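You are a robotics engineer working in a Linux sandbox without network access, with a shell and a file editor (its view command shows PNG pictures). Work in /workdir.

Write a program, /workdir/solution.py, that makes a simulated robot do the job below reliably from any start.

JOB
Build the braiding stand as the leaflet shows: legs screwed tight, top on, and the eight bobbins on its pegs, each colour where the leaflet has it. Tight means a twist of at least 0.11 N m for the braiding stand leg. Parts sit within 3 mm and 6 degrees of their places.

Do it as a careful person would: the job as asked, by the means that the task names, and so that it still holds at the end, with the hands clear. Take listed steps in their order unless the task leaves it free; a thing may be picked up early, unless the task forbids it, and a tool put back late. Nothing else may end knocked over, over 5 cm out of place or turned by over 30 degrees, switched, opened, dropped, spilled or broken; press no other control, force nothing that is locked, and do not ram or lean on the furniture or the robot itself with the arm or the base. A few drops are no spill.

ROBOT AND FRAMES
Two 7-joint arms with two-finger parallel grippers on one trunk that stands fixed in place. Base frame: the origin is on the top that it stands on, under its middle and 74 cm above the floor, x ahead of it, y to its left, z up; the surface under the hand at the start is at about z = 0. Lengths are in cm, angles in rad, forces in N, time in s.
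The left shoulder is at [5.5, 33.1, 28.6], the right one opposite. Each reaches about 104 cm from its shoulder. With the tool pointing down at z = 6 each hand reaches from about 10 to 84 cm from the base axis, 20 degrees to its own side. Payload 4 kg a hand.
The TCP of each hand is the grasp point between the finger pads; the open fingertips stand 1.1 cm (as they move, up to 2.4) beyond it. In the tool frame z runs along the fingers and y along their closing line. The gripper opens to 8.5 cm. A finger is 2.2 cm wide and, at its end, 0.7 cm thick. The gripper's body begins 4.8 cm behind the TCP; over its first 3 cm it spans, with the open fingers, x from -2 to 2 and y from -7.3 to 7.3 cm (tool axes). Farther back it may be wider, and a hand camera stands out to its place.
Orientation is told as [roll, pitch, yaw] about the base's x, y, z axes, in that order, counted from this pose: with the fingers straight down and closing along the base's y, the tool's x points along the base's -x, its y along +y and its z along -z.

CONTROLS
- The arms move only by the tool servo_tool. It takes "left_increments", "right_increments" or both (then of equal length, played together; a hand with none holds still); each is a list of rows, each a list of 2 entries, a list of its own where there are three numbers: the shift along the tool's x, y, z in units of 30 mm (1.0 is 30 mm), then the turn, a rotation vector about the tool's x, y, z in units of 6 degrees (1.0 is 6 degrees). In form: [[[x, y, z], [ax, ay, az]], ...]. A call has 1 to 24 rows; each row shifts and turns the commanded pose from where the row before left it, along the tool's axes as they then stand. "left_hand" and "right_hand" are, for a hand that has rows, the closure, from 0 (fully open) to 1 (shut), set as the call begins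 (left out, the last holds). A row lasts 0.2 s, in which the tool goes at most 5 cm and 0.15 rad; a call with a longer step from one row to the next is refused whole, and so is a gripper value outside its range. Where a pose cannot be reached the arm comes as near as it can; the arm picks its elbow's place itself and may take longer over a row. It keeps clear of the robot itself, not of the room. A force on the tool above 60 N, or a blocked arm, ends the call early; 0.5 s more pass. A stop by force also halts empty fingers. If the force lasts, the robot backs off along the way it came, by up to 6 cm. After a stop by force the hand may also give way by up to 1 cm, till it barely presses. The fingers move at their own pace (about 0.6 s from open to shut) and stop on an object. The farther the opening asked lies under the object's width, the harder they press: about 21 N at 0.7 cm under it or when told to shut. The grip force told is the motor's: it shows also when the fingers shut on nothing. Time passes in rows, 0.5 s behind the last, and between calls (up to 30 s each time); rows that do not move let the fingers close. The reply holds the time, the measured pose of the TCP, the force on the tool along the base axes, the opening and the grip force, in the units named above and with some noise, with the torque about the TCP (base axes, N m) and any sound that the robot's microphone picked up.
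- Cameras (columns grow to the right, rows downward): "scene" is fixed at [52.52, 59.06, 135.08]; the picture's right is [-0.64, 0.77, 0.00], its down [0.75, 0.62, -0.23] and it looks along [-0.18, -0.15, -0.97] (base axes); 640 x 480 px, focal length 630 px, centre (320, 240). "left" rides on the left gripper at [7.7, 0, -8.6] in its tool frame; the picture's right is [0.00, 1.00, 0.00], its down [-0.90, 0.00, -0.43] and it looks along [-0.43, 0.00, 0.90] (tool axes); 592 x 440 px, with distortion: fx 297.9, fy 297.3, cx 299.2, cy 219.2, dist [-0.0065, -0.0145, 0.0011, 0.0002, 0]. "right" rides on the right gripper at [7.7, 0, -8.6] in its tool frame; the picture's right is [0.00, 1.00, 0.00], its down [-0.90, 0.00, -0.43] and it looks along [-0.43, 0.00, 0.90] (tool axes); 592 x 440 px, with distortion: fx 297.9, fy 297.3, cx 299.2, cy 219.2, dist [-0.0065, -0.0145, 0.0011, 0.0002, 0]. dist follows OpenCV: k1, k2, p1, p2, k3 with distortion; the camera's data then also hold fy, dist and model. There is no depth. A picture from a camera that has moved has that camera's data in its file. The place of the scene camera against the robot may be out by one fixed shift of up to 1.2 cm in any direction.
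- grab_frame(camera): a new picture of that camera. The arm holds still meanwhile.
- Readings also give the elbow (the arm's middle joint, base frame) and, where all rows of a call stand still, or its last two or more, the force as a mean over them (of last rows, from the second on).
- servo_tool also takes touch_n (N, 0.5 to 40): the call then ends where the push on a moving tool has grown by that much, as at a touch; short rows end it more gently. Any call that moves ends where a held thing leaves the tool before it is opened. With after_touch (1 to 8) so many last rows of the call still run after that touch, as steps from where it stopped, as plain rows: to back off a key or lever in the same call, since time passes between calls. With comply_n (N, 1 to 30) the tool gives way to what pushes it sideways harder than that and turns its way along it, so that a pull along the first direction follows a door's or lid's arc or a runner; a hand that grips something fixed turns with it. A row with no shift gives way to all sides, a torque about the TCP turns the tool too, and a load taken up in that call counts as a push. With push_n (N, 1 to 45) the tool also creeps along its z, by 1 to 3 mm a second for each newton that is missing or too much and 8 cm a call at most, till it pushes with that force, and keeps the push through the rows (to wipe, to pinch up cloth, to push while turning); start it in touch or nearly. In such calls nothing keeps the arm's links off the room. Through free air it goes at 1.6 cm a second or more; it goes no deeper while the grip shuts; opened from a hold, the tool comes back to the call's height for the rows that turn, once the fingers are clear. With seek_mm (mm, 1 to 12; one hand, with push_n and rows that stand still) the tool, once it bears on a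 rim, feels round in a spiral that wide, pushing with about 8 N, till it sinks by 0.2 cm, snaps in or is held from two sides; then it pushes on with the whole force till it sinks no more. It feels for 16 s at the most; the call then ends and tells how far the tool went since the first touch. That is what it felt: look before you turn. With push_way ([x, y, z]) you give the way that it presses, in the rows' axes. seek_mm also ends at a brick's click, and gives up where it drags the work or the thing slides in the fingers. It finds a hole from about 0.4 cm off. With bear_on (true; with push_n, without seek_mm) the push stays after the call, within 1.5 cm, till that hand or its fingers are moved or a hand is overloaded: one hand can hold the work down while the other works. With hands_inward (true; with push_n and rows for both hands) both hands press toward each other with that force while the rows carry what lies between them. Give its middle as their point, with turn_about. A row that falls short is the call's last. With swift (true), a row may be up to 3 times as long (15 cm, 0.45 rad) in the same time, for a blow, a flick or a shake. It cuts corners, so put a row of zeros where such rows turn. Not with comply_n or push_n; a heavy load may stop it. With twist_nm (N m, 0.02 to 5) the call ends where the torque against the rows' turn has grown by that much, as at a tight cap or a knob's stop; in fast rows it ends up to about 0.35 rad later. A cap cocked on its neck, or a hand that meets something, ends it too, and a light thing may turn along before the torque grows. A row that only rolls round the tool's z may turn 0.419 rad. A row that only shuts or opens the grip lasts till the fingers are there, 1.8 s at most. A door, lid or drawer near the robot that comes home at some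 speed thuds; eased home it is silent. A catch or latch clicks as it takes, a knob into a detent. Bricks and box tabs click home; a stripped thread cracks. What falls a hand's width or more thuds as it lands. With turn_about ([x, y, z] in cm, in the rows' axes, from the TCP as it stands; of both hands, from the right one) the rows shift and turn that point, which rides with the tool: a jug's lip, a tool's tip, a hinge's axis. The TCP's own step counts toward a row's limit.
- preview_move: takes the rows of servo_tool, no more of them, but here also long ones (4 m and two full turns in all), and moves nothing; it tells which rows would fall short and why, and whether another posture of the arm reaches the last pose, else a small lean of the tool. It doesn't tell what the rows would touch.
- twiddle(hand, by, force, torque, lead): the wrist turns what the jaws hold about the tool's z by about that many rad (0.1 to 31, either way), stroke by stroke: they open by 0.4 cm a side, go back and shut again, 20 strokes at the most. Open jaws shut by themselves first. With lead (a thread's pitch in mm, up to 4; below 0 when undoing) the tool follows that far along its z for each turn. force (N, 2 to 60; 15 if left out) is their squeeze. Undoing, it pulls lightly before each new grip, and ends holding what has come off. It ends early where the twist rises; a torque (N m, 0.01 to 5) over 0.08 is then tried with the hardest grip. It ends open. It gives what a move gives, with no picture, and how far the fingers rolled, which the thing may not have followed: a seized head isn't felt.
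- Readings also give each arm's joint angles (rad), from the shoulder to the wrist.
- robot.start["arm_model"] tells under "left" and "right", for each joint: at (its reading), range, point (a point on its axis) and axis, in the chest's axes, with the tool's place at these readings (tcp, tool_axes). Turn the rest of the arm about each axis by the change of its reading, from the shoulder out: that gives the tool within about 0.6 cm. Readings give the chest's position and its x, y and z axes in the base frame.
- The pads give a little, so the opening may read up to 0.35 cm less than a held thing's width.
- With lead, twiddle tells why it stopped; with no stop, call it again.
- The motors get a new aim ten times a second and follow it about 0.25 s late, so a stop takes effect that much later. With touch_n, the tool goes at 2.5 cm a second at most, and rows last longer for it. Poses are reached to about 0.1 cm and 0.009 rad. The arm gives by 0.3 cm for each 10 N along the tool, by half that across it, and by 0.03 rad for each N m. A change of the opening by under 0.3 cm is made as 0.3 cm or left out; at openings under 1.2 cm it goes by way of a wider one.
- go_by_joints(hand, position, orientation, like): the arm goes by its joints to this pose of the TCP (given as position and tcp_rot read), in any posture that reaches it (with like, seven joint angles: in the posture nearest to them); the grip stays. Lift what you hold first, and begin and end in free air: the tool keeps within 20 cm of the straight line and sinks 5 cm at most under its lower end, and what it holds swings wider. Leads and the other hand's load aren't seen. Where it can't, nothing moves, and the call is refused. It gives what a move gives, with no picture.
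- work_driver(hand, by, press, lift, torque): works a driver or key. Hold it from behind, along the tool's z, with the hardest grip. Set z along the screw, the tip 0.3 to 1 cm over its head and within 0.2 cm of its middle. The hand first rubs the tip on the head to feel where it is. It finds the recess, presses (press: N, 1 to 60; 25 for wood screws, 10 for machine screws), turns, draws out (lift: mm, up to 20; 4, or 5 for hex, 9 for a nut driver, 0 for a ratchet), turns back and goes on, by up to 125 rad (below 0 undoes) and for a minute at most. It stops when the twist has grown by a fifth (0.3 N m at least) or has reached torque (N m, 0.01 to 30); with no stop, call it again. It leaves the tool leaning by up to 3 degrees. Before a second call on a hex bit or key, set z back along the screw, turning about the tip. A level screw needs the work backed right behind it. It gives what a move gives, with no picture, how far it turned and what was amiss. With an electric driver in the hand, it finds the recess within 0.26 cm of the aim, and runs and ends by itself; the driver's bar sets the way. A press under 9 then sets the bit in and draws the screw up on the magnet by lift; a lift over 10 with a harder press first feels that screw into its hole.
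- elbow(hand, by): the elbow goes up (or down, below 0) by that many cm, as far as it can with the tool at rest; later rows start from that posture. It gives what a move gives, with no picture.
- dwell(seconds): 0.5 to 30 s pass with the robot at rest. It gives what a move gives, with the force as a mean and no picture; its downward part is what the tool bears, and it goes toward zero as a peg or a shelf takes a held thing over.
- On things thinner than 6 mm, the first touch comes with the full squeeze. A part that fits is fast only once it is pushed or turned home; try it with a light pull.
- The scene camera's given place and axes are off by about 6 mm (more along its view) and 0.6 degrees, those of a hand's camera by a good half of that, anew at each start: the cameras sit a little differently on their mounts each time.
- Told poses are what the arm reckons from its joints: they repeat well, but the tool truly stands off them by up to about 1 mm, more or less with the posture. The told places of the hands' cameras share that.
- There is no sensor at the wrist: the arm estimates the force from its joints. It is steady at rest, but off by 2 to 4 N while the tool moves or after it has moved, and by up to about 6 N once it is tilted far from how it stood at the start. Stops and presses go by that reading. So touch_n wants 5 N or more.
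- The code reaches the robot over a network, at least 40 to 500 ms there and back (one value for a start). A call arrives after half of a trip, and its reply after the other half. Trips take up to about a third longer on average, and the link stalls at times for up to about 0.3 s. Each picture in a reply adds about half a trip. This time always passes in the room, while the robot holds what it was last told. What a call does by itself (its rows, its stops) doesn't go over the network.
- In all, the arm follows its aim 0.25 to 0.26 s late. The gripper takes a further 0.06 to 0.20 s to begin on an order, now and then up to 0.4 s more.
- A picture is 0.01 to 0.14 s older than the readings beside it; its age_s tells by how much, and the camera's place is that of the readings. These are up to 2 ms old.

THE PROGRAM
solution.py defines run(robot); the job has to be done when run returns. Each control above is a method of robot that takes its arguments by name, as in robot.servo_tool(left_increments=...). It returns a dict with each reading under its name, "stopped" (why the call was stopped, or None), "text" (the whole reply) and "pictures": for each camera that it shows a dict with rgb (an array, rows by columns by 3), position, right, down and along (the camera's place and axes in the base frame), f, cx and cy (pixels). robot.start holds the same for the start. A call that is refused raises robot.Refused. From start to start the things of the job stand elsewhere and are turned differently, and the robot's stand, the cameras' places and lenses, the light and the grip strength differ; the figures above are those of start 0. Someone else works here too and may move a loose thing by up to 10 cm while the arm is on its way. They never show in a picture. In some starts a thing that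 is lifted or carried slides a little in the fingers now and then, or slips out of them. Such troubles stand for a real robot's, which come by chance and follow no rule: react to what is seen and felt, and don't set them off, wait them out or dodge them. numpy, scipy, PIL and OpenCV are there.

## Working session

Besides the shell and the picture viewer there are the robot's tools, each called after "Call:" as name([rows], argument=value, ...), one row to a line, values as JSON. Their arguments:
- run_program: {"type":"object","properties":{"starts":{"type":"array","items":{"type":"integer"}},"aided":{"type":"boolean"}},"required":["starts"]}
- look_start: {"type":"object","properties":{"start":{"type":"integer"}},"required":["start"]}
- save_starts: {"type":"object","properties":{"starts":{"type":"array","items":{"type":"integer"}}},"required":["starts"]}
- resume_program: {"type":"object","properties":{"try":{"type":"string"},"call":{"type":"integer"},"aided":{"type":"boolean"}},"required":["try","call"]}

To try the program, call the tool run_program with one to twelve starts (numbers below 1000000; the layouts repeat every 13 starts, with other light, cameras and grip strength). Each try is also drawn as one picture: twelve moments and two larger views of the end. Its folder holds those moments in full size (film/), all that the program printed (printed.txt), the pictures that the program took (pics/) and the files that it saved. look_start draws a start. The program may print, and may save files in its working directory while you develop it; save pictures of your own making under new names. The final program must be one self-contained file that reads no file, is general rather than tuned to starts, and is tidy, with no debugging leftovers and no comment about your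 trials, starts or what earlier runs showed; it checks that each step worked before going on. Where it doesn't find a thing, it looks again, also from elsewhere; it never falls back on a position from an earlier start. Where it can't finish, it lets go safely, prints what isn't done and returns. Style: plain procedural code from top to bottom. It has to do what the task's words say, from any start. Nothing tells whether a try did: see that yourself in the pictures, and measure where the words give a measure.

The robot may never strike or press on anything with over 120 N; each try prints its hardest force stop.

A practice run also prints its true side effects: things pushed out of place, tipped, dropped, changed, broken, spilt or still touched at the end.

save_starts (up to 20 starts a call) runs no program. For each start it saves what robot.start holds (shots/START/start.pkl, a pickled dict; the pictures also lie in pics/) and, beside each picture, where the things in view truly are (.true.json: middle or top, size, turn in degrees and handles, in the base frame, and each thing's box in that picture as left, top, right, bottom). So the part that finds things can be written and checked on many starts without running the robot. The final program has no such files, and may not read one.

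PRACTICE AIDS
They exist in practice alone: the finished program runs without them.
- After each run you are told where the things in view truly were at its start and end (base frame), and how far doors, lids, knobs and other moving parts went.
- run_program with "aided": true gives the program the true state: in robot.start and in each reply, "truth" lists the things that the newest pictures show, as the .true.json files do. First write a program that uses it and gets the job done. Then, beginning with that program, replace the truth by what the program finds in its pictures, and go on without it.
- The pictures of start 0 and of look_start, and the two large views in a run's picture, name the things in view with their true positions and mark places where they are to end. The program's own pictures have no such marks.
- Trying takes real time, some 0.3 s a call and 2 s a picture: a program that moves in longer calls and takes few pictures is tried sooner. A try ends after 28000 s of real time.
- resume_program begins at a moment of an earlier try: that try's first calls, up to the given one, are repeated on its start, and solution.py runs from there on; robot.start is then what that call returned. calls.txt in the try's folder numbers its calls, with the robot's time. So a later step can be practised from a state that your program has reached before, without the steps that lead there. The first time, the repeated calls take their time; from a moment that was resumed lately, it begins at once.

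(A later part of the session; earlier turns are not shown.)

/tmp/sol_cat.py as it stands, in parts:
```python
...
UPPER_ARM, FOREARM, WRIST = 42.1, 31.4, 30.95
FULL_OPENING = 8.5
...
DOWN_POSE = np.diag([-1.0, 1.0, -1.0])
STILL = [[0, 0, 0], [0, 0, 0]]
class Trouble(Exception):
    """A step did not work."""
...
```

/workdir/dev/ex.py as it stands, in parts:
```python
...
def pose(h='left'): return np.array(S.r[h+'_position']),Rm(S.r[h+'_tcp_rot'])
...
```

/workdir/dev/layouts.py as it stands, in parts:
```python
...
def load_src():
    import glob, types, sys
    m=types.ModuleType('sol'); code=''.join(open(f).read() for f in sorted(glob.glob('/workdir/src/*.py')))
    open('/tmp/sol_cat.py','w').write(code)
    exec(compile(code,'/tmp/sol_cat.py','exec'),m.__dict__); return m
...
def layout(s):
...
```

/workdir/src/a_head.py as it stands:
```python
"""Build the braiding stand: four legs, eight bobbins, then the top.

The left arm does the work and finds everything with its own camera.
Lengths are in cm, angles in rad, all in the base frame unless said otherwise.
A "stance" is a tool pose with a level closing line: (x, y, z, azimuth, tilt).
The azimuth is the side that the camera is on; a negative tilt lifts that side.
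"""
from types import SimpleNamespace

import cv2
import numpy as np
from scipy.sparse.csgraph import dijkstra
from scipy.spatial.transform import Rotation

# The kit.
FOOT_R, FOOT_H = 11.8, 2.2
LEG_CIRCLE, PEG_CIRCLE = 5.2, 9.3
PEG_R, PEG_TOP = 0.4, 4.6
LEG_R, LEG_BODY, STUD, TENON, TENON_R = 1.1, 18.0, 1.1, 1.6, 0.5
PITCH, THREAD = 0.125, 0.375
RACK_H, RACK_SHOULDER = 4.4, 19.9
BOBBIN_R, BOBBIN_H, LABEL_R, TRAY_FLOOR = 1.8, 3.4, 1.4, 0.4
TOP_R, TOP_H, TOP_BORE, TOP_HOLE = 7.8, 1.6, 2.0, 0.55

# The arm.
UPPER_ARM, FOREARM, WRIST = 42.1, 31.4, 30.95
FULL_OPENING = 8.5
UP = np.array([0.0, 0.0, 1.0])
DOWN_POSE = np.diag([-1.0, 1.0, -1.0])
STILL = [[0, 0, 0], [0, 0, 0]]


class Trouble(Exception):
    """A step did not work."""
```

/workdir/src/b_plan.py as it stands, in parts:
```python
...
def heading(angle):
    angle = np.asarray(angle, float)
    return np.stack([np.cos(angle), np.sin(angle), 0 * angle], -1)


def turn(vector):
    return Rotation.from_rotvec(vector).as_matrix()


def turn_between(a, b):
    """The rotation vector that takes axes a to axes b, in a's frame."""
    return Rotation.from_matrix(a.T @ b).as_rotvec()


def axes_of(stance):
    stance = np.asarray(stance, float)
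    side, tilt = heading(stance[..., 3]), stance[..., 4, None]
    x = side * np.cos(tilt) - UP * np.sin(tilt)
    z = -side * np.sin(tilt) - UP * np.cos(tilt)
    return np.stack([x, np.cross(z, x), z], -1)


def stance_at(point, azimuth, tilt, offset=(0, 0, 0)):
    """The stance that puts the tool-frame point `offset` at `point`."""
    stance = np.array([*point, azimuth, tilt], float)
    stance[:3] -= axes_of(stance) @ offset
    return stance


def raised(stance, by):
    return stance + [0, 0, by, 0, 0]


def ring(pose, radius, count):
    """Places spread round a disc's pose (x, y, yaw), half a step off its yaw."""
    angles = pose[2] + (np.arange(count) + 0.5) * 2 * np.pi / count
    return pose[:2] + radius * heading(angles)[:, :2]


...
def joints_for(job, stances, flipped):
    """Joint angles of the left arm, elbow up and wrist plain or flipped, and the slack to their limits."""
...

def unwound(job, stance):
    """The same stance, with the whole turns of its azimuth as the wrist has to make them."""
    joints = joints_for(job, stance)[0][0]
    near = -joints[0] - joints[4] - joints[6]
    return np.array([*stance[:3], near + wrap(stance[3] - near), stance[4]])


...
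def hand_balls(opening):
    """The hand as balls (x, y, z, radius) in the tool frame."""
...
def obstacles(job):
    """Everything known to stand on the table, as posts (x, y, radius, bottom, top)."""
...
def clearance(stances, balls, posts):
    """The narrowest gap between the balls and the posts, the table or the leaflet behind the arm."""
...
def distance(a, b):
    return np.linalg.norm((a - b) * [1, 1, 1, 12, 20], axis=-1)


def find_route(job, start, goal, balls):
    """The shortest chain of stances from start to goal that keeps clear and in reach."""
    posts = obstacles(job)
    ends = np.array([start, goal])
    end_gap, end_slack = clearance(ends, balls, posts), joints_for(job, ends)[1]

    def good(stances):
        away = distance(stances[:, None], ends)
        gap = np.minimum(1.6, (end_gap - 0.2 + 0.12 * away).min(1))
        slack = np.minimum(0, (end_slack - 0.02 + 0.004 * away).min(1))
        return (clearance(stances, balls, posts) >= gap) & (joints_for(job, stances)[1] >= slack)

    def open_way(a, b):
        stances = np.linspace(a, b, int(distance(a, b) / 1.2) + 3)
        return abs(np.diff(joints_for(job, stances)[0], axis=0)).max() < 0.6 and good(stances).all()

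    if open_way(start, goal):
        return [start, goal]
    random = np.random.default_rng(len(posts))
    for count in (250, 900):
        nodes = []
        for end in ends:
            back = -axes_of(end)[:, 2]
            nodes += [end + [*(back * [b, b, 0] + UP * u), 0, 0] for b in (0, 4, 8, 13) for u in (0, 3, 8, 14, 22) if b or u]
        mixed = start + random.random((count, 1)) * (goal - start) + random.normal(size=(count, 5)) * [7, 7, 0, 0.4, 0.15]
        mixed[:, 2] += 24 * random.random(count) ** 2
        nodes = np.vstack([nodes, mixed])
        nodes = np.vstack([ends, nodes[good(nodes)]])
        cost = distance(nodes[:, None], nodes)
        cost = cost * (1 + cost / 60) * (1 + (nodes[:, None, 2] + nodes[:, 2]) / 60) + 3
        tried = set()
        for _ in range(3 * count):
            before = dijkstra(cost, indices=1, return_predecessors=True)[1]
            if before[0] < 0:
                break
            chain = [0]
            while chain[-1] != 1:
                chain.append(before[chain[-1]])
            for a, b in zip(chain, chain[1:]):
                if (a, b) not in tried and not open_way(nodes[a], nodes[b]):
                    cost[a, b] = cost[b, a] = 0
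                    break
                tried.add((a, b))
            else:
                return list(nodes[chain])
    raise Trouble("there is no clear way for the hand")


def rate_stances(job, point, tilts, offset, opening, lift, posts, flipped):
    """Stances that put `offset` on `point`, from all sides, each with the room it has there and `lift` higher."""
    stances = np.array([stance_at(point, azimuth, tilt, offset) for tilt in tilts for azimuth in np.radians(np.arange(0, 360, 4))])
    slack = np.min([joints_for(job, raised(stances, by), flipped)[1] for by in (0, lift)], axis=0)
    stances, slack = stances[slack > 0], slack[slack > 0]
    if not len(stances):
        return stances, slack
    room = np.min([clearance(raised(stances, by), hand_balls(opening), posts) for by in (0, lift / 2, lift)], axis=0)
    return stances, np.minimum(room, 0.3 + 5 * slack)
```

```bash
cd /workdir; python3 - <<'EOF'
s=open('src/b_plan.py').read()
s=s.replace('''def unwound(job, stance):
    """The same stance, with the whole turns of its azimuth as the wrist has to make them."""
    joints = joints_for(job, stance)[0][0]
''','''def unwound(job, stance, flipped):
    """The same stance, with the whole turns of its azimuth as the wrist has to make them."""
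    joints = joints_for(job, stance, flipped)[0][0]
''')
s=s.replace("joints_for(job, ends)[1]","joints_for(job, ends, job.flipped)[1]").replace("(joints_for(job, stances)[1] >= slack)","(joints_for(job, stances, job.flipped)[1] >= slack)").replace("np.diff(joints_for(job, stances)[0], axis=0)","np.diff(joints_for(job, stances, job.flipped)[0], axis=0)")
s=s.replace('''        mixed[:, 2] += 24 * random.random(count) ** 2
''','''        mixed[:, 2] += 24 * random.random(count) ** 2
''').replace('''        mixed = start + random.random((count, 1)) * (goal - start) + random.normal(size=(count, 5)) * [7, 7, 0, 0.4, 0.15]
''','''        share = random.random((count, 1))
        mixed = start + share * (goal - start)
        back = axes_of(ends)[:, :, 2]
        mixed[::2, :3] += WRIST * (axes_of(mixed)[:, :, 2] - back[0] - share * (back[1] - back[0]))[::2]
        mixed += random.normal(size=(count, 5)) * [7, 7, 0, 0.35, 0.15]
''')
s+='''def gate(job, flipped):
    """A stance high in front of the arm, where the wrist is nearly straight and can be flipped."""
    return stance_at(job.shoulder + [29, 3, 25], 0.1, -1.38 if flipped else -0.52, (0, 0, -WRIST))


'''
open('src/b_plan.py','w').write(s)
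EOF
cat > src/c_move.py <<'EOF'
# ---------------------------------------------------------------- moving

def tool_pose(job, hand="left"):
    reading = job.reading
    axes = Rotation.from_euler("xyz", reading[hand + "_tcp_rot"]).as_matrix() @ DOWN_POSE
    return np.array(reading[hand + "_position"], float), axes


def stance_now(job):
    place, axes = tool_pose(job)
    azimuth = np.arctan2(axes[0, 1], -axes[1, 1])
    tilt = np.arctan2(-axes[:, 2] @ heading(azimuth), -axes[2, 2])
    return unwound(job, np.array([*place, azimuth, tilt]), job.flipped)


def pose_of(stance):
    return np.array(stance[:3], float), axes_of(stance)


def rows_through(poses):
    return [[(a.T @ (q - p) / 3).tolist(), (turn_between(a, b) / np.radians(6)).tolist()]
            for (p, a), (q, b) in zip(poses, poses[1:])]


def send(job, rows, hand="left", **options):
    """Play the rows; tell whether they ran to their end."""
    for first in range(0, len(rows), 24):
        job.reading = job.robot.servo_tool(**{hand + "_increments": rows[first:first + 24]}, **options)
        if job.reading["stopped"] or "out of reach" in job.reading["text"]:
            return False
    return True


def glide(job, place, axes, step=2.5, rest=0, hand="left", **options):
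    """Go straight to a pose."""
    start, start_axes = tool_pose(job, hand)
    vector = turn_between(start_axes, axes)
    count = int(max(np.linalg.norm(place - start) / step, np.linalg.norm(vector) / 0.13)) + 1
    poses = [(start + t * (place - start), start_axes @ turn(t * vector)) for t in np.linspace(0, 1, count + 1)]
    return send(job, rows_through(poses) + [STILL] * rest, hand, **options)


def settle(job, place, axes, points=((0, 0, 0),), within=0.06):
    """Nudge the tool until these tool-frame points are where the pose puts them."""
    for _ in range(3):
        now, now_axes = tool_pose(job)
        if np.linalg.norm(now - place + np.array(points) @ (now_axes - axes).T, axis=1).max() < within:
            return
        glide(job, place, axes, step=1.0, rest=1)


def set_opening(job, opening):
    send(job, [STILL], left_hand=float(np.clip(1 - opening / FULL_OPENING, 0, 1)))


def hand_and_load(job):
    return np.vstack([hand_balls(job.reading["left_opening"]), *job.load])


def follow(job, route):
    """Move along a route, the slower the less room there is."""
    balls, posts = hand_and_load(job), obstacles(job)
    poses = [tool_pose(job)]
    for a, b in zip(route, route[1:]):
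        stances = np.linspace(a, b, int(distance(a, b) / 0.8) + 2)
        step = np.clip(1.2 * clearance(stances, balls, posts), 1.0, 3.0 if job.load else 4.2)
        change = abs(stances[1] - stances[0])
        rows = np.maximum(np.linalg.norm(change[:3]) / step, np.hypot(*change[3:]) / (0.11 if job.load else 0.135))
        clock = np.cumsum(rows) - rows[0]
        shares = np.interp(np.linspace(0, clock[-1], int(clock[-1]) + 2), clock, np.linspace(0, 1, len(clock)))
        poses += [pose_of(a + share * (b - a)) for share in [*shares[1:], 1]]
    return send(job, rows_through(poses))


def go_by_joints(job, stance, flipped):
    angles = Rotation.from_matrix(axes_of(stance) @ DOWN_POSE).as_euler("xyz")
    job.reading = job.robot.go_by_joints(hand="left", position=stance[:3].tolist(), orientation=angles.tolist(),
                                         like=joints_for(job, stance, flipped)[0][0].tolist())
    job.flipped = flipped


def travel(job, goal, flipped=False):
    """Bring the hand to a stance by a clear way, flipping the wrist where needed."""
    def leg_to(target):
        if not follow(job, find_route(job, stance_now(job), unwound(job, target, job.flipped), hand_and_load(job))):
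            raise Trouble("the arm stopped on its way: " + str(job.reading["stopped"] or "out of reach"))

    twist = joints_for(job, goal, flipped)[0][0, 4]
    if flipped != job.flipped or (flipped and twist * job.reading["left_joint angles"][4] < 0):
        leg_to(gate(job, job.flipped))
        go_by_joints(job, gate(job, flipped), flipped)
    leg_to(goal)


EOF
cat > dev/t_plan.py <<'EOF'
import sys,time; sys.path.insert(0,'/workdir/dev')
from layouts import *
m=load_src()
plan={4:'yellow',3:'yellow',2:'blue',1:'blue',0:'red',7:'red',6:'green',5:'green'}
off=(0,0,1.6)
def choose(m,job,k,c,side):
        peg=m.ring(job.foot,m.PEG_CIRCLE,8)[k]
        S,room=m.rate_stances(job,[*peg,2.2+2.1],np.radians([-64,-58,-52,-46,-40,-34]),off,4.2,4,m.obstacles(job),True)
        best=None; QS,sl=m.joints_for(job,S,True)
        for b in [b for b in job.bobbins if b.colour==c]:
            rest=job.bobbins; job.bobbins=[x for x in rest if x is not b]
            P,pr=m.rate_stances(job,b.at-[0,0,1.3],np.unique(S[:,4]),off,5.2,4,m.obstacles(job),True); job.bobbins=rest
            QP,sp=m.joints_for(job,P,True)
            sc=(3*np.minimum(room,0.9)+np.minimum(sl,0.3)-0.3*abs(S[:,4]+0.75)+0.15*(np.sign(QS[:,4])==side))[:,None]+1.5*np.minimum(pr,0.8)+np.minimum(sp,0.3)-0.05*np.abs(QS[:,None]-QP).sum(2)
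            sc-=100*((S[:,4,None]!=P[:,4])|(QS[:,4,None]*QP[:,4]<0))
            i,j=np.unravel_index(np.argmax(sc),sc.shape)
            if best is None or sc[i,j]>best[0]: best=(sc[i,j],b,m.unwound(job,P[j],True),m.unwound(job,S[i],True),room[i],pr[j],np.sign(QS[i,4]))
        return best
if __name__=='__main__':
  job=layout(0)
  for f in(False,True): print(np.round(m.gate(job,f),2),np.round(m.joints_for(job,m.gate(job,f),f)[0],2))
  for s in range(13):
    job=layout(s); job.legs=[]; job.screwed={0,1,2,3}; job.flipped=True; out=[]; t0=time.time(); cur=m.gate(job,True); side=0
    def R(a,b,balls):
        try: n=m.find_route(job,a,b,balls); return '%d/z%.0f'%(len(n),max(x[2] for x in n))
        except m.Trouble: return 'NONE'
    for k,c in plan.items():
        _,b,pk,pl,r1,r2,sd=choose(m,job,k,c,side); n=''
        if side and sd!=side: n='G'+R(cur,m.gate(job,True),m.hand_balls(4.2))+' '; cur=m.gate(job,True)
        side=sd; n+=R(cur,m.raised(pk,5),m.hand_balls(5.2))
        job.bobbins=[x for x in job.bobbins if x is not b]
        ax=m.axes_of(pk); balls=np.vstack([m.hand_balls(3.6),[[*(np.array(off)+ax.T@[0,0,z]),1.9] for z in(-0.9,0.1)]])
        n+=' '+R(m.raised(pk,5),m.raised(pl,4),balls); cur=m.raised(pl,4)
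        out.append('%d:t%.0f r%.2f p%.1f %s'%(k,np.degrees(pl[4]),r1,r2,n if s in(0,11) or 'NONE' in n else '')); job.pegged.add(k)
    print(s,'|'.join(out),R(cur,m.gate(job,True),m.hand_balls(4.2)),'%.0fs'%(time.time()-t0))
EOF
python3 dev/t_plan.py
```

```text
[50.3  37.54 26.74  0.1  -0.52] [[-0.1   0.07  0.    2.08 -0.    0.48  0.01]]
[65.24 39.03 47.73  0.1  -1.38] [[-0.1   0.07  0.    2.08  0.01 -0.38 -0.01]]
0 4:t-58 r0.29 p0.6 2/z48 NONE|3:t-52 r0.95 p0.4 G7/z48 2/z48 2/z9|2:t-34 r1.03 p0.9 2/z9 3/z10|1:t-46 r0.90 p0.8 2/z10 2/z9|0:t-46 r0.97 p1.5 G5/z48 2/z48 4/z10|7:t-46 r0.90 p1.5 4/z11 4/z12|6:t-46 r0.97 p1.5 5/z14 6/z17|5:t-46 r0.97 p1.5 5/z10 5/z14 5/z48 20s
1 4:t-58 r0.29 p0.5 2/z48 NONE|3:t-46 r0.83 p0.4 |2:t-46 r0.97 p0.9 |1:t-40 r0.91 p0.8 |0:t-40 r1.00 p1.0 |7:t-46 r0.90 p1.5 |6:t-46 r0.97 p1.5 |5:t-46 r0.97 p1.5  5/z48 19s
2 4:t-52 r0.56 p0.8 |3:t-52 r0.67 p0.2 |2:t-46 r0.97 p0.8 |1:t-46 r0.97 p0.8 |0:t-52 r0.95 p0.9 |7:t-52 r0.92 p1.0 |6:t-46 r0.97 p1.5 |5:t-46 r0.97 p1.5  5/z48 6s
3 4:t-52 r0.37 p0.9 2/z48 NONE|3:t-52 r0.92 p0.4 |2:t-46 r0.97 p0.9 |1:t-40 r1.00 p0.8 |0:t-46 r0.97 p1.5 |7:t-52 r0.92 p1.4 |6:t-46 r0.97 p1.5 |5:t-52 r0.95 p1.4  5/z48 24s
4 4:t-64 r0.09 p0.6 |3:t-46 r0.90 p0.4 |2:t-40 r1.00 p0.8 |1:t-40 r0.91 p0.8 |0:t-46 r0.97 p0.8 |7:t-46 r0.90 p1.5 |6:t-46 r0.97 p1.5 |5:t-46 r0.97 p1.5  5/z48 3s
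5 4:t-46 r0.38 p0.8 |3:t-40 r0.38 p-2.7 |2:t-34 r0.92 p0.9 |1:t-40 r1.00 p0.7 |0:t-46 r0.97 p1.5 |7:t-46 r0.91 p1.5 |6:t-46 r0.97 p1.5 |5:t-52 r0.95 p1.4  6/z48 6s
6 4:t-64 r0.45 p0.8 |3:t-52 r0.95 p0.2 |2:t-34 r1.03 p0.8 |1:t-40 r1.00 p0.8 |0:t-46 r0.97 p1.5 |7:t-46 r0.94 p1.5 |6:t-46 r0.97 p1.5 |5:t-46 r0.97 p1.5  5/z48 10s
7 4:t-58 r0.29 p0.5 |3:t-46 r0.83 p0.7 |2:t-40 r1.00 p1.0 |1:t-46 r0.90 p0.8 |0:t-46 r0.97 p1.5 |7:t-46 r0.90 p1.5 |6:t-46 r0.97 p1.5 |5:t-46 r0.97 p1.5  5/z48 5s
8 4:t-58 r0.29 p0.6 2/z48 NONE|3:t-46 r0.83 p-0.3 |2:t-40 r1.00 p0.8 |1:t-40 r0.91 p0.8 |0:t-40 r1.00 p1.5 |7:t-46 r0.90 p1.5 |6:t-46 r0.97 p1.5 |5:t-46 r0.97 p1.5 6/z20 NONE 5/z48 35s
9 4:t-58 r0.29 p0.5 |3:t-46 r0.83 p-0.3 |2:t-40 r1.00 p1.0 |1:t-46 r0.90 p0.8 |0:t-40 r1.00 p1.5 |7:t-46 r0.90 p1.5 |6:t-46 r0.97 p1.5 |5:t-46 r0.97 p1.5 5/z17 NONE 5/z48 33s
10 4:t-46 r0.41 p0.8 |3:t-46 r0.41 p0.9 |2:t-40 r1.00 p1.0 |1:t-46 r0.97 p0.8 |0:t-46 r0.97 p1.5 |7:t-46 r0.89 p1.5 |6:t-46 r0.97 p1.5 |5:t-46 r0.97 p1.5 5/z12 NONE 6/z48 21s
11 4:t-40 r0.53 p0.8 2/z48 6/z25|3:t-64 r0.54 p0.8 G7/z48 2/z48 3/z9|2:t-46 r0.97 p0.9 2/z9 3/z11|1:t-46 r0.97 p0.8 2/z9 2/z9|0:t-46 r0.97 p1.5 2/z9 3/z11|7:t-58 r0.90 p1.4 G2/z48 2/z48 3/z14|6:t-46 r0.97 p1.5 3/z10 5/z12|5:t-46 r0.97 p1.5 6/z12 NONE 6/z48 18s
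12 4:t-58 r0.29 p0.6 2/z48 NONE|3:t-34 r0.42 p0.5 |2:t-34 r1.03 p0.9 |1:t-40 r1.00 p0.8 |0:t-46 r0.97 p1.1 |7:t-46 r0.90 p1.5 |6:t-46 r0.97 p1.5 |5:t-46 r0.97 p1.5 NONE NONE 5/z48 46s
```

```bash
cd /workdir; python3 - <<'EOF'
s=open('src/b_plan.py').read()
a=s.index("    if open_way(start, goal):"); b=s.index("def rate_stances")
s=s[:a]+'''    if open_way(start, goal):
        return [start, goal]
    random = np.random.default_rng(len(posts))
    back = axes_of(ends)[:, :, 2]
    near = [end + [*(way * [-b, -b, 0] + UP * u), 0, 0] for end, way in zip(ends, back)
            for b in (0, 3, 6, 10) for u in (0, 3, 7, 12, 18) if b or u]
    for count, spread in ((300, 1.0), (700, 1.3), (1100, 1.8)):
        share = random.random((12 * count, 1)) * 1.2 - 0.1
        mixed = start + share.clip(0, 1) * (goal - start)
        mixed[::2, :3] += WRIST * (axes_of(mixed)[:, :, 2] - back[0] - share * (back[1] - back[0]))[::2]
        mixed += random.normal(size=mixed.shape) * [7, 7, 0, 0.3, 0.1] * spread * random.random(share.shape) ** 0.5
        mixed[:, 2] += 16 * spread * random.random(len(mixed)) ** 3
        nodes = np.vstack([near, mixed[joints_for(job, mixed, job.flipped)[1] > 0][:4 * count]])
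        nodes = np.vstack([ends, nodes[good(nodes)][:count]])
        length = distance(nodes[:, None], nodes)
        cost = length * (1 + length / 12) * (1 + (nodes[:, None, 2] + nodes[:, 2]) / 40) * (length < 16)
        tried = set()
        for _ in range(count):
            before = dijkstra(csr_matrix(cost), indices=1, return_predecessors=True)[1]
            if before[0] < 0:
                break
            chain = [0]
            while chain[-1] != 1:
                chain.append(before[chain[-1]])
            steps = set(zip(chain, chain[1:]))
            blocked = [(a, b) for a, b in steps - tried if not open_way(nodes[a], nodes[b])]
            tried |= steps
            for a, b in blocked:
                cost[a, b] = cost[b, a] = 0
            if not blocked:
                route = [0]
                while route[-1] < len(chain) - 1:
                    route.append(next(k for k in range(len(chain) - 1, route[-1], -1)
                                      if k == route[-1] + 1 or open_way(nodes[chain[route[-1]]], nodes[chain[k]])))
                return [nodes[chain[k]] for k in route]
    raise Trouble("there is no clear way for the hand")


'''+s[b:]
s=s.replace("gap = np.minimum(1.6, (end_gap - 0.2 + 0.12 * away).min(1))","gap = np.minimum(1.4, (end_gap - 0.2 + 0.1 * (away - 3).clip(0)).min(1))")
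open('src/b_plan.py','w').write(s)
s=open('src/a_head.py').read().replace("from scipy.sparse.csgraph","from scipy.sparse import csr_matrix\nfrom scipy.sparse.csgraph")
open('src/a_head.py','w').write(s)
EOF
cat > dev/t_plan.py <<'EOF'
import sys,time; sys.path.insert(0,'/workdir/dev')
from layouts import *
m=load_src()
plan={4:'yellow',3:'yellow',2:'blue',1:'blue',0:'red',7:'red',6:'green',5:'green'}
off=(0,0,1.6); TILTS=np.radians([-64,-58,-52,-46,-40,-34,-28])
def pair(m,job,k,b,side):
    peg=m.ring(job.foot,m.PEG_CIRCLE,8)[k]
    S,room=m.rate_stances(job,[*peg,2.2+2.1],TILTS,off,4.2,4,m.obstacles(job),True); QS,sl=m.joints_for(job,S,True)
    rest=job.bobbins; job.bobbins=[x for x in rest if x is not b]
    P,pr=m.rate_stances(job,b.at-[0,0,1.3],np.unique(S[:,4]),off,4.8,4,m.obstacles(job),True); job.bobbins=rest
    QP,sp=m.joints_for(job,P,True)
    f=lambda r:np.interp(r,[-5,0.2,0.5,0.9],[-50,-1,0,0.5])
    sc=(1.5*f(room)+np.minimum(sl,0.3)-0.3*abs(S[:,4]+0.75)+0.3*(np.sign(QS[:,4])==side))[:,None]+f(pr)+np.minimum(sp,0.3)-0.05*np.abs(QS[:,None]-QP).sum(2)
    sc-=100*((S[:,4,None]!=P[:,4])|(QS[:,4,None]*QP[:,4]<0))
    i,j=np.unravel_index(np.argmax(sc),sc.shape)
    return (sc[i,j],b,m.unwound(job,P[j],True),m.unwound(job,S[i],True),room[i],pr[j],np.sign(QS[i,4]))
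def choose(m,job,k,c,side):
    bs=[b for b in job.bobbins if b.colour==c]; other=[j for j in plan if plan[j]==c and j!=k and j not in job.pegged]
    opts=[pair(m,job,k,b,side) for b in bs]
    if other and len(bs)==2: return opts[int(np.argmax([opts[i][0]+pair(m,job,other[0],bs[1-i],0)[0] for i in(0,1)]))]
    return max(opts,key=lambda o:o[0])
def room(m,job,foot):
    j=NS(**vars(job)); j.foot=foot; j.legs=[]; j.screwed={0,1,2,3}
    return min(m.rate_stances(j,[*m.ring(foot,m.PEG_CIRCLE,8)[k],4.3],TILTS[1:5],off,4.2,4,m.obstacles(j),True)[1].max() for k in(3,4))
def shift(m,job):
    o=[(min(room(m,job,job.foot+d*m.heading(job.foot[2]+a)),0.6)-0.03*d,d,a) for d,a in [(0,0)]+[(d,a) for d in(2,3.5) for a in(np.pi/8,-np.pi/8)]]
    return max(o)
if __name__=='__main__':
  for s in range(13):
    job=layout(s); _,d,a=shift(m,job); job.foot=job.foot+d*m.heading(job.foot[2]+a)
    job.legs=[]; job.screwed={0,1,2,3}; job.flipped=True; out=[]; t0=time.time(); cur=m.gate(job,True); side=0
    def R(a,b,balls):
        try: n=m.find_route(job,a,b,balls); return '%d/z%.0f'%(len(n),max(x[2] for x in n))
        except m.Trouble: return 'NONE'
    for k,c in plan.items():
        _,b,pk,pl,r1,r2,sd=choose(m,job,k,c,side); n=''
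        if side and sd!=side: n='G'+R(cur,m.gate(job,True),m.hand_balls(4.2))+' '; cur=m.gate(job,True)
        side=sd; n+=R(cur,m.raised(pk,5),m.hand_balls(4.8))
        job.bobbins=[x for x in job.bobbins if x is not b]
        ax=m.axes_of(pk); balls=np.vstack([m.hand_balls(3.6),[[*(np.array(off)+ax.T@[0,0,z]),1.9] for z in(-0.9,0.1)]])
        c=R(m.raised(pk,5),m.raised(pl,4),balls); cur=m.raised(pl,4)
        out.append('%d:%.0f %.2f %.1f %s%s'%(k,np.degrees(pl[4]),r1,r2,c,' !!' if 'NONE' in n else '')); job.pegged.add(k)
    print(s,d,round(a,1),'|'.join(out),R(cur,m.gate(job,True),m.hand_balls(4.2)),'%.0fs'%(time.time()-t0))
EOF
python3 dev/t_plan.py
```

```text
0 3.5 0.4 4:-58 0.64 0.9 5/z10|3:-46 0.90 0.5 2/z9|2:-46 0.97 0.9 2/z9|1:-34 0.94 1.1 3/z10|0:-40 1.00 1.0 4/z11|7:-46 0.90 1.4 4/z11|6:-46 0.97 1.4 5/z16|5:-46 0.97 1.4 7/z24 3/z48 3s
1 3.5 0.4 4:-58 0.64 0.7 4/z10|3:-40 0.70 0.9 2/z10|2:-46 0.97 0.9 3/z10|1:-34 0.94 0.9 2/z10|0:-46 0.97 1.0 4/z10|7:-46 0.90 1.4 4/z11|6:-46 0.97 1.4 4/z11|5:-46 0.97 1.4 7/z26 3/z48 3s
2 0 0 4:-46 0.41 1.0 5/z27|3:-64 0.93 0.9 3/z10|2:-46 0.97 1.0 3/z10|1:-40 1.00 1.0 2/z10|0:-46 0.90 1.4 4/z11|7:-34 0.79 1.5 3/z12|6:-46 0.97 1.4 5/z12|5:-46 0.97 1.4 6/z24 3/z48 4s
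3 2 0.4 4:-58 0.62 1.0 4/z10|3:-46 0.86 0.5 2/z9|2:-46 0.97 1.0 3/z10|1:-40 1.00 0.9 2/z10|0:-40 1.00 1.1 4/z10|7:-52 0.92 1.1 4/z10|6:-46 0.97 1.4 4/z11|5:-46 0.97 1.4 5/z26 3/z48 3s
4 2 0.4 4:-58 0.77 0.8 4/z10|3:-40 0.82 0.5 2/z10|2:-40 1.00 1.1 3/z10|1:-40 0.91 1.0 2/z10|0:-40 1.00 1.1 5/z11|7:-46 0.90 1.4 4/z11|6:-46 0.97 1.4 5/z12|5:-52 0.95 1.4 4/z14 3/z48 3s
5 2 -0.4 4:-46 0.46 1.0 8/z28|3:-46 0.43 1.0 3/z10|2:-34 1.00 0.8 2/z10|1:-34 1.03 0.9 3/z10|0:-46 0.97 1.4 5/z11|7:-46 0.91 1.4 5/z11|6:-46 0.97 1.4 5/z10|5:-52 0.95 1.4 5/z30 3/z48 4s
6 2 0.4 4:-46 0.38 1.0 6/z27|3:-46 0.82 1.0 3/z10|2:-40 1.00 0.9 2/z10|1:-34 1.00 1.0 3/z10|0:-46 0.97 1.4 4/z10|7:-46 0.94 1.4 5/z11|6:-46 0.97 1.4 5/z11|5:-46 0.97 1.4 6/z24 3/z48 4s
7 3.5 0.4 4:-58 0.64 0.9 4/z10|3:-46 0.90 0.6 2/z9|2:-40 1.00 0.9 3/z10|1:-40 1.00 0.9 2/z10|0:-40 1.00 0.9 4/z10|7:-46 0.90 1.4 4/z11|6:-46 0.97 1.4 4/z12|5:-46 0.97 1.4 5/z26 3/z48 3s
8 3.5 0.4 4:-52 0.36 0.4 7/z27|3:-46 0.90 1.0 3/z10|2:-40 1.00 1.0 3/z10|1:-34 0.94 0.9 2/z10|0:-46 0.97 1.4 6/z13|7:-46 0.90 1.0 4/z11|6:-46 0.97 1.4 4/z12|5:-46 0.97 1.4 7/z24 3/z48 5s
9 3.5 0.4 4:-52 0.36 0.4 6/z27|3:-46 0.90 1.0 4/z9|2:-40 1.00 1.1 3/z10|1:-34 1.03 0.9 2/z10|0:-46 0.97 1.2 4/z10|7:-46 0.90 1.4 6/z12|6:-46 0.97 1.4 4/z14|5:-46 0.97 1.4 6/z24 3/z48 5s
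10 2 -0.4 4:-46 0.49 1.0 8/z17|3:-64 0.76 0.6 3/z10|2:-40 1.00 0.9 3/z10|1:-40 1.00 0.9 2/z10|0:-46 0.97 1.4 3/z9|7:-46 0.90 1.4 4/z12|6:-46 0.97 1.4 5/z11|5:-46 0.97 1.4 6/z27 3/z48 3s
11 3.5 0.4 4:-46 0.70 1.0 4/z22|3:-64 0.75 0.9 3/z9|2:-46 0.97 0.9 3/z9|1:-40 1.00 0.9 2/z10|0:-46 0.97 0.9 3/z9|7:-34 0.75 1.5 3/z13|6:-46 0.97 1.4 5/z11|5:-46 0.97 1.4 7/z25 3/z48 3s
12 3.5 0.4 4:-52 0.36 0.4 7/z26|3:-46 0.90 1.0 3/z10|2:-46 0.97 0.9 2/z9|1:-34 1.01 1.1 3/z10|0:-34 1.03 0.9 4/z12|7:-46 0.90 1.4 4/z13|6:-46 0.97 1.4 5/z12|5:-46 0.97 1.4 6/z24 3/z48 5s
```

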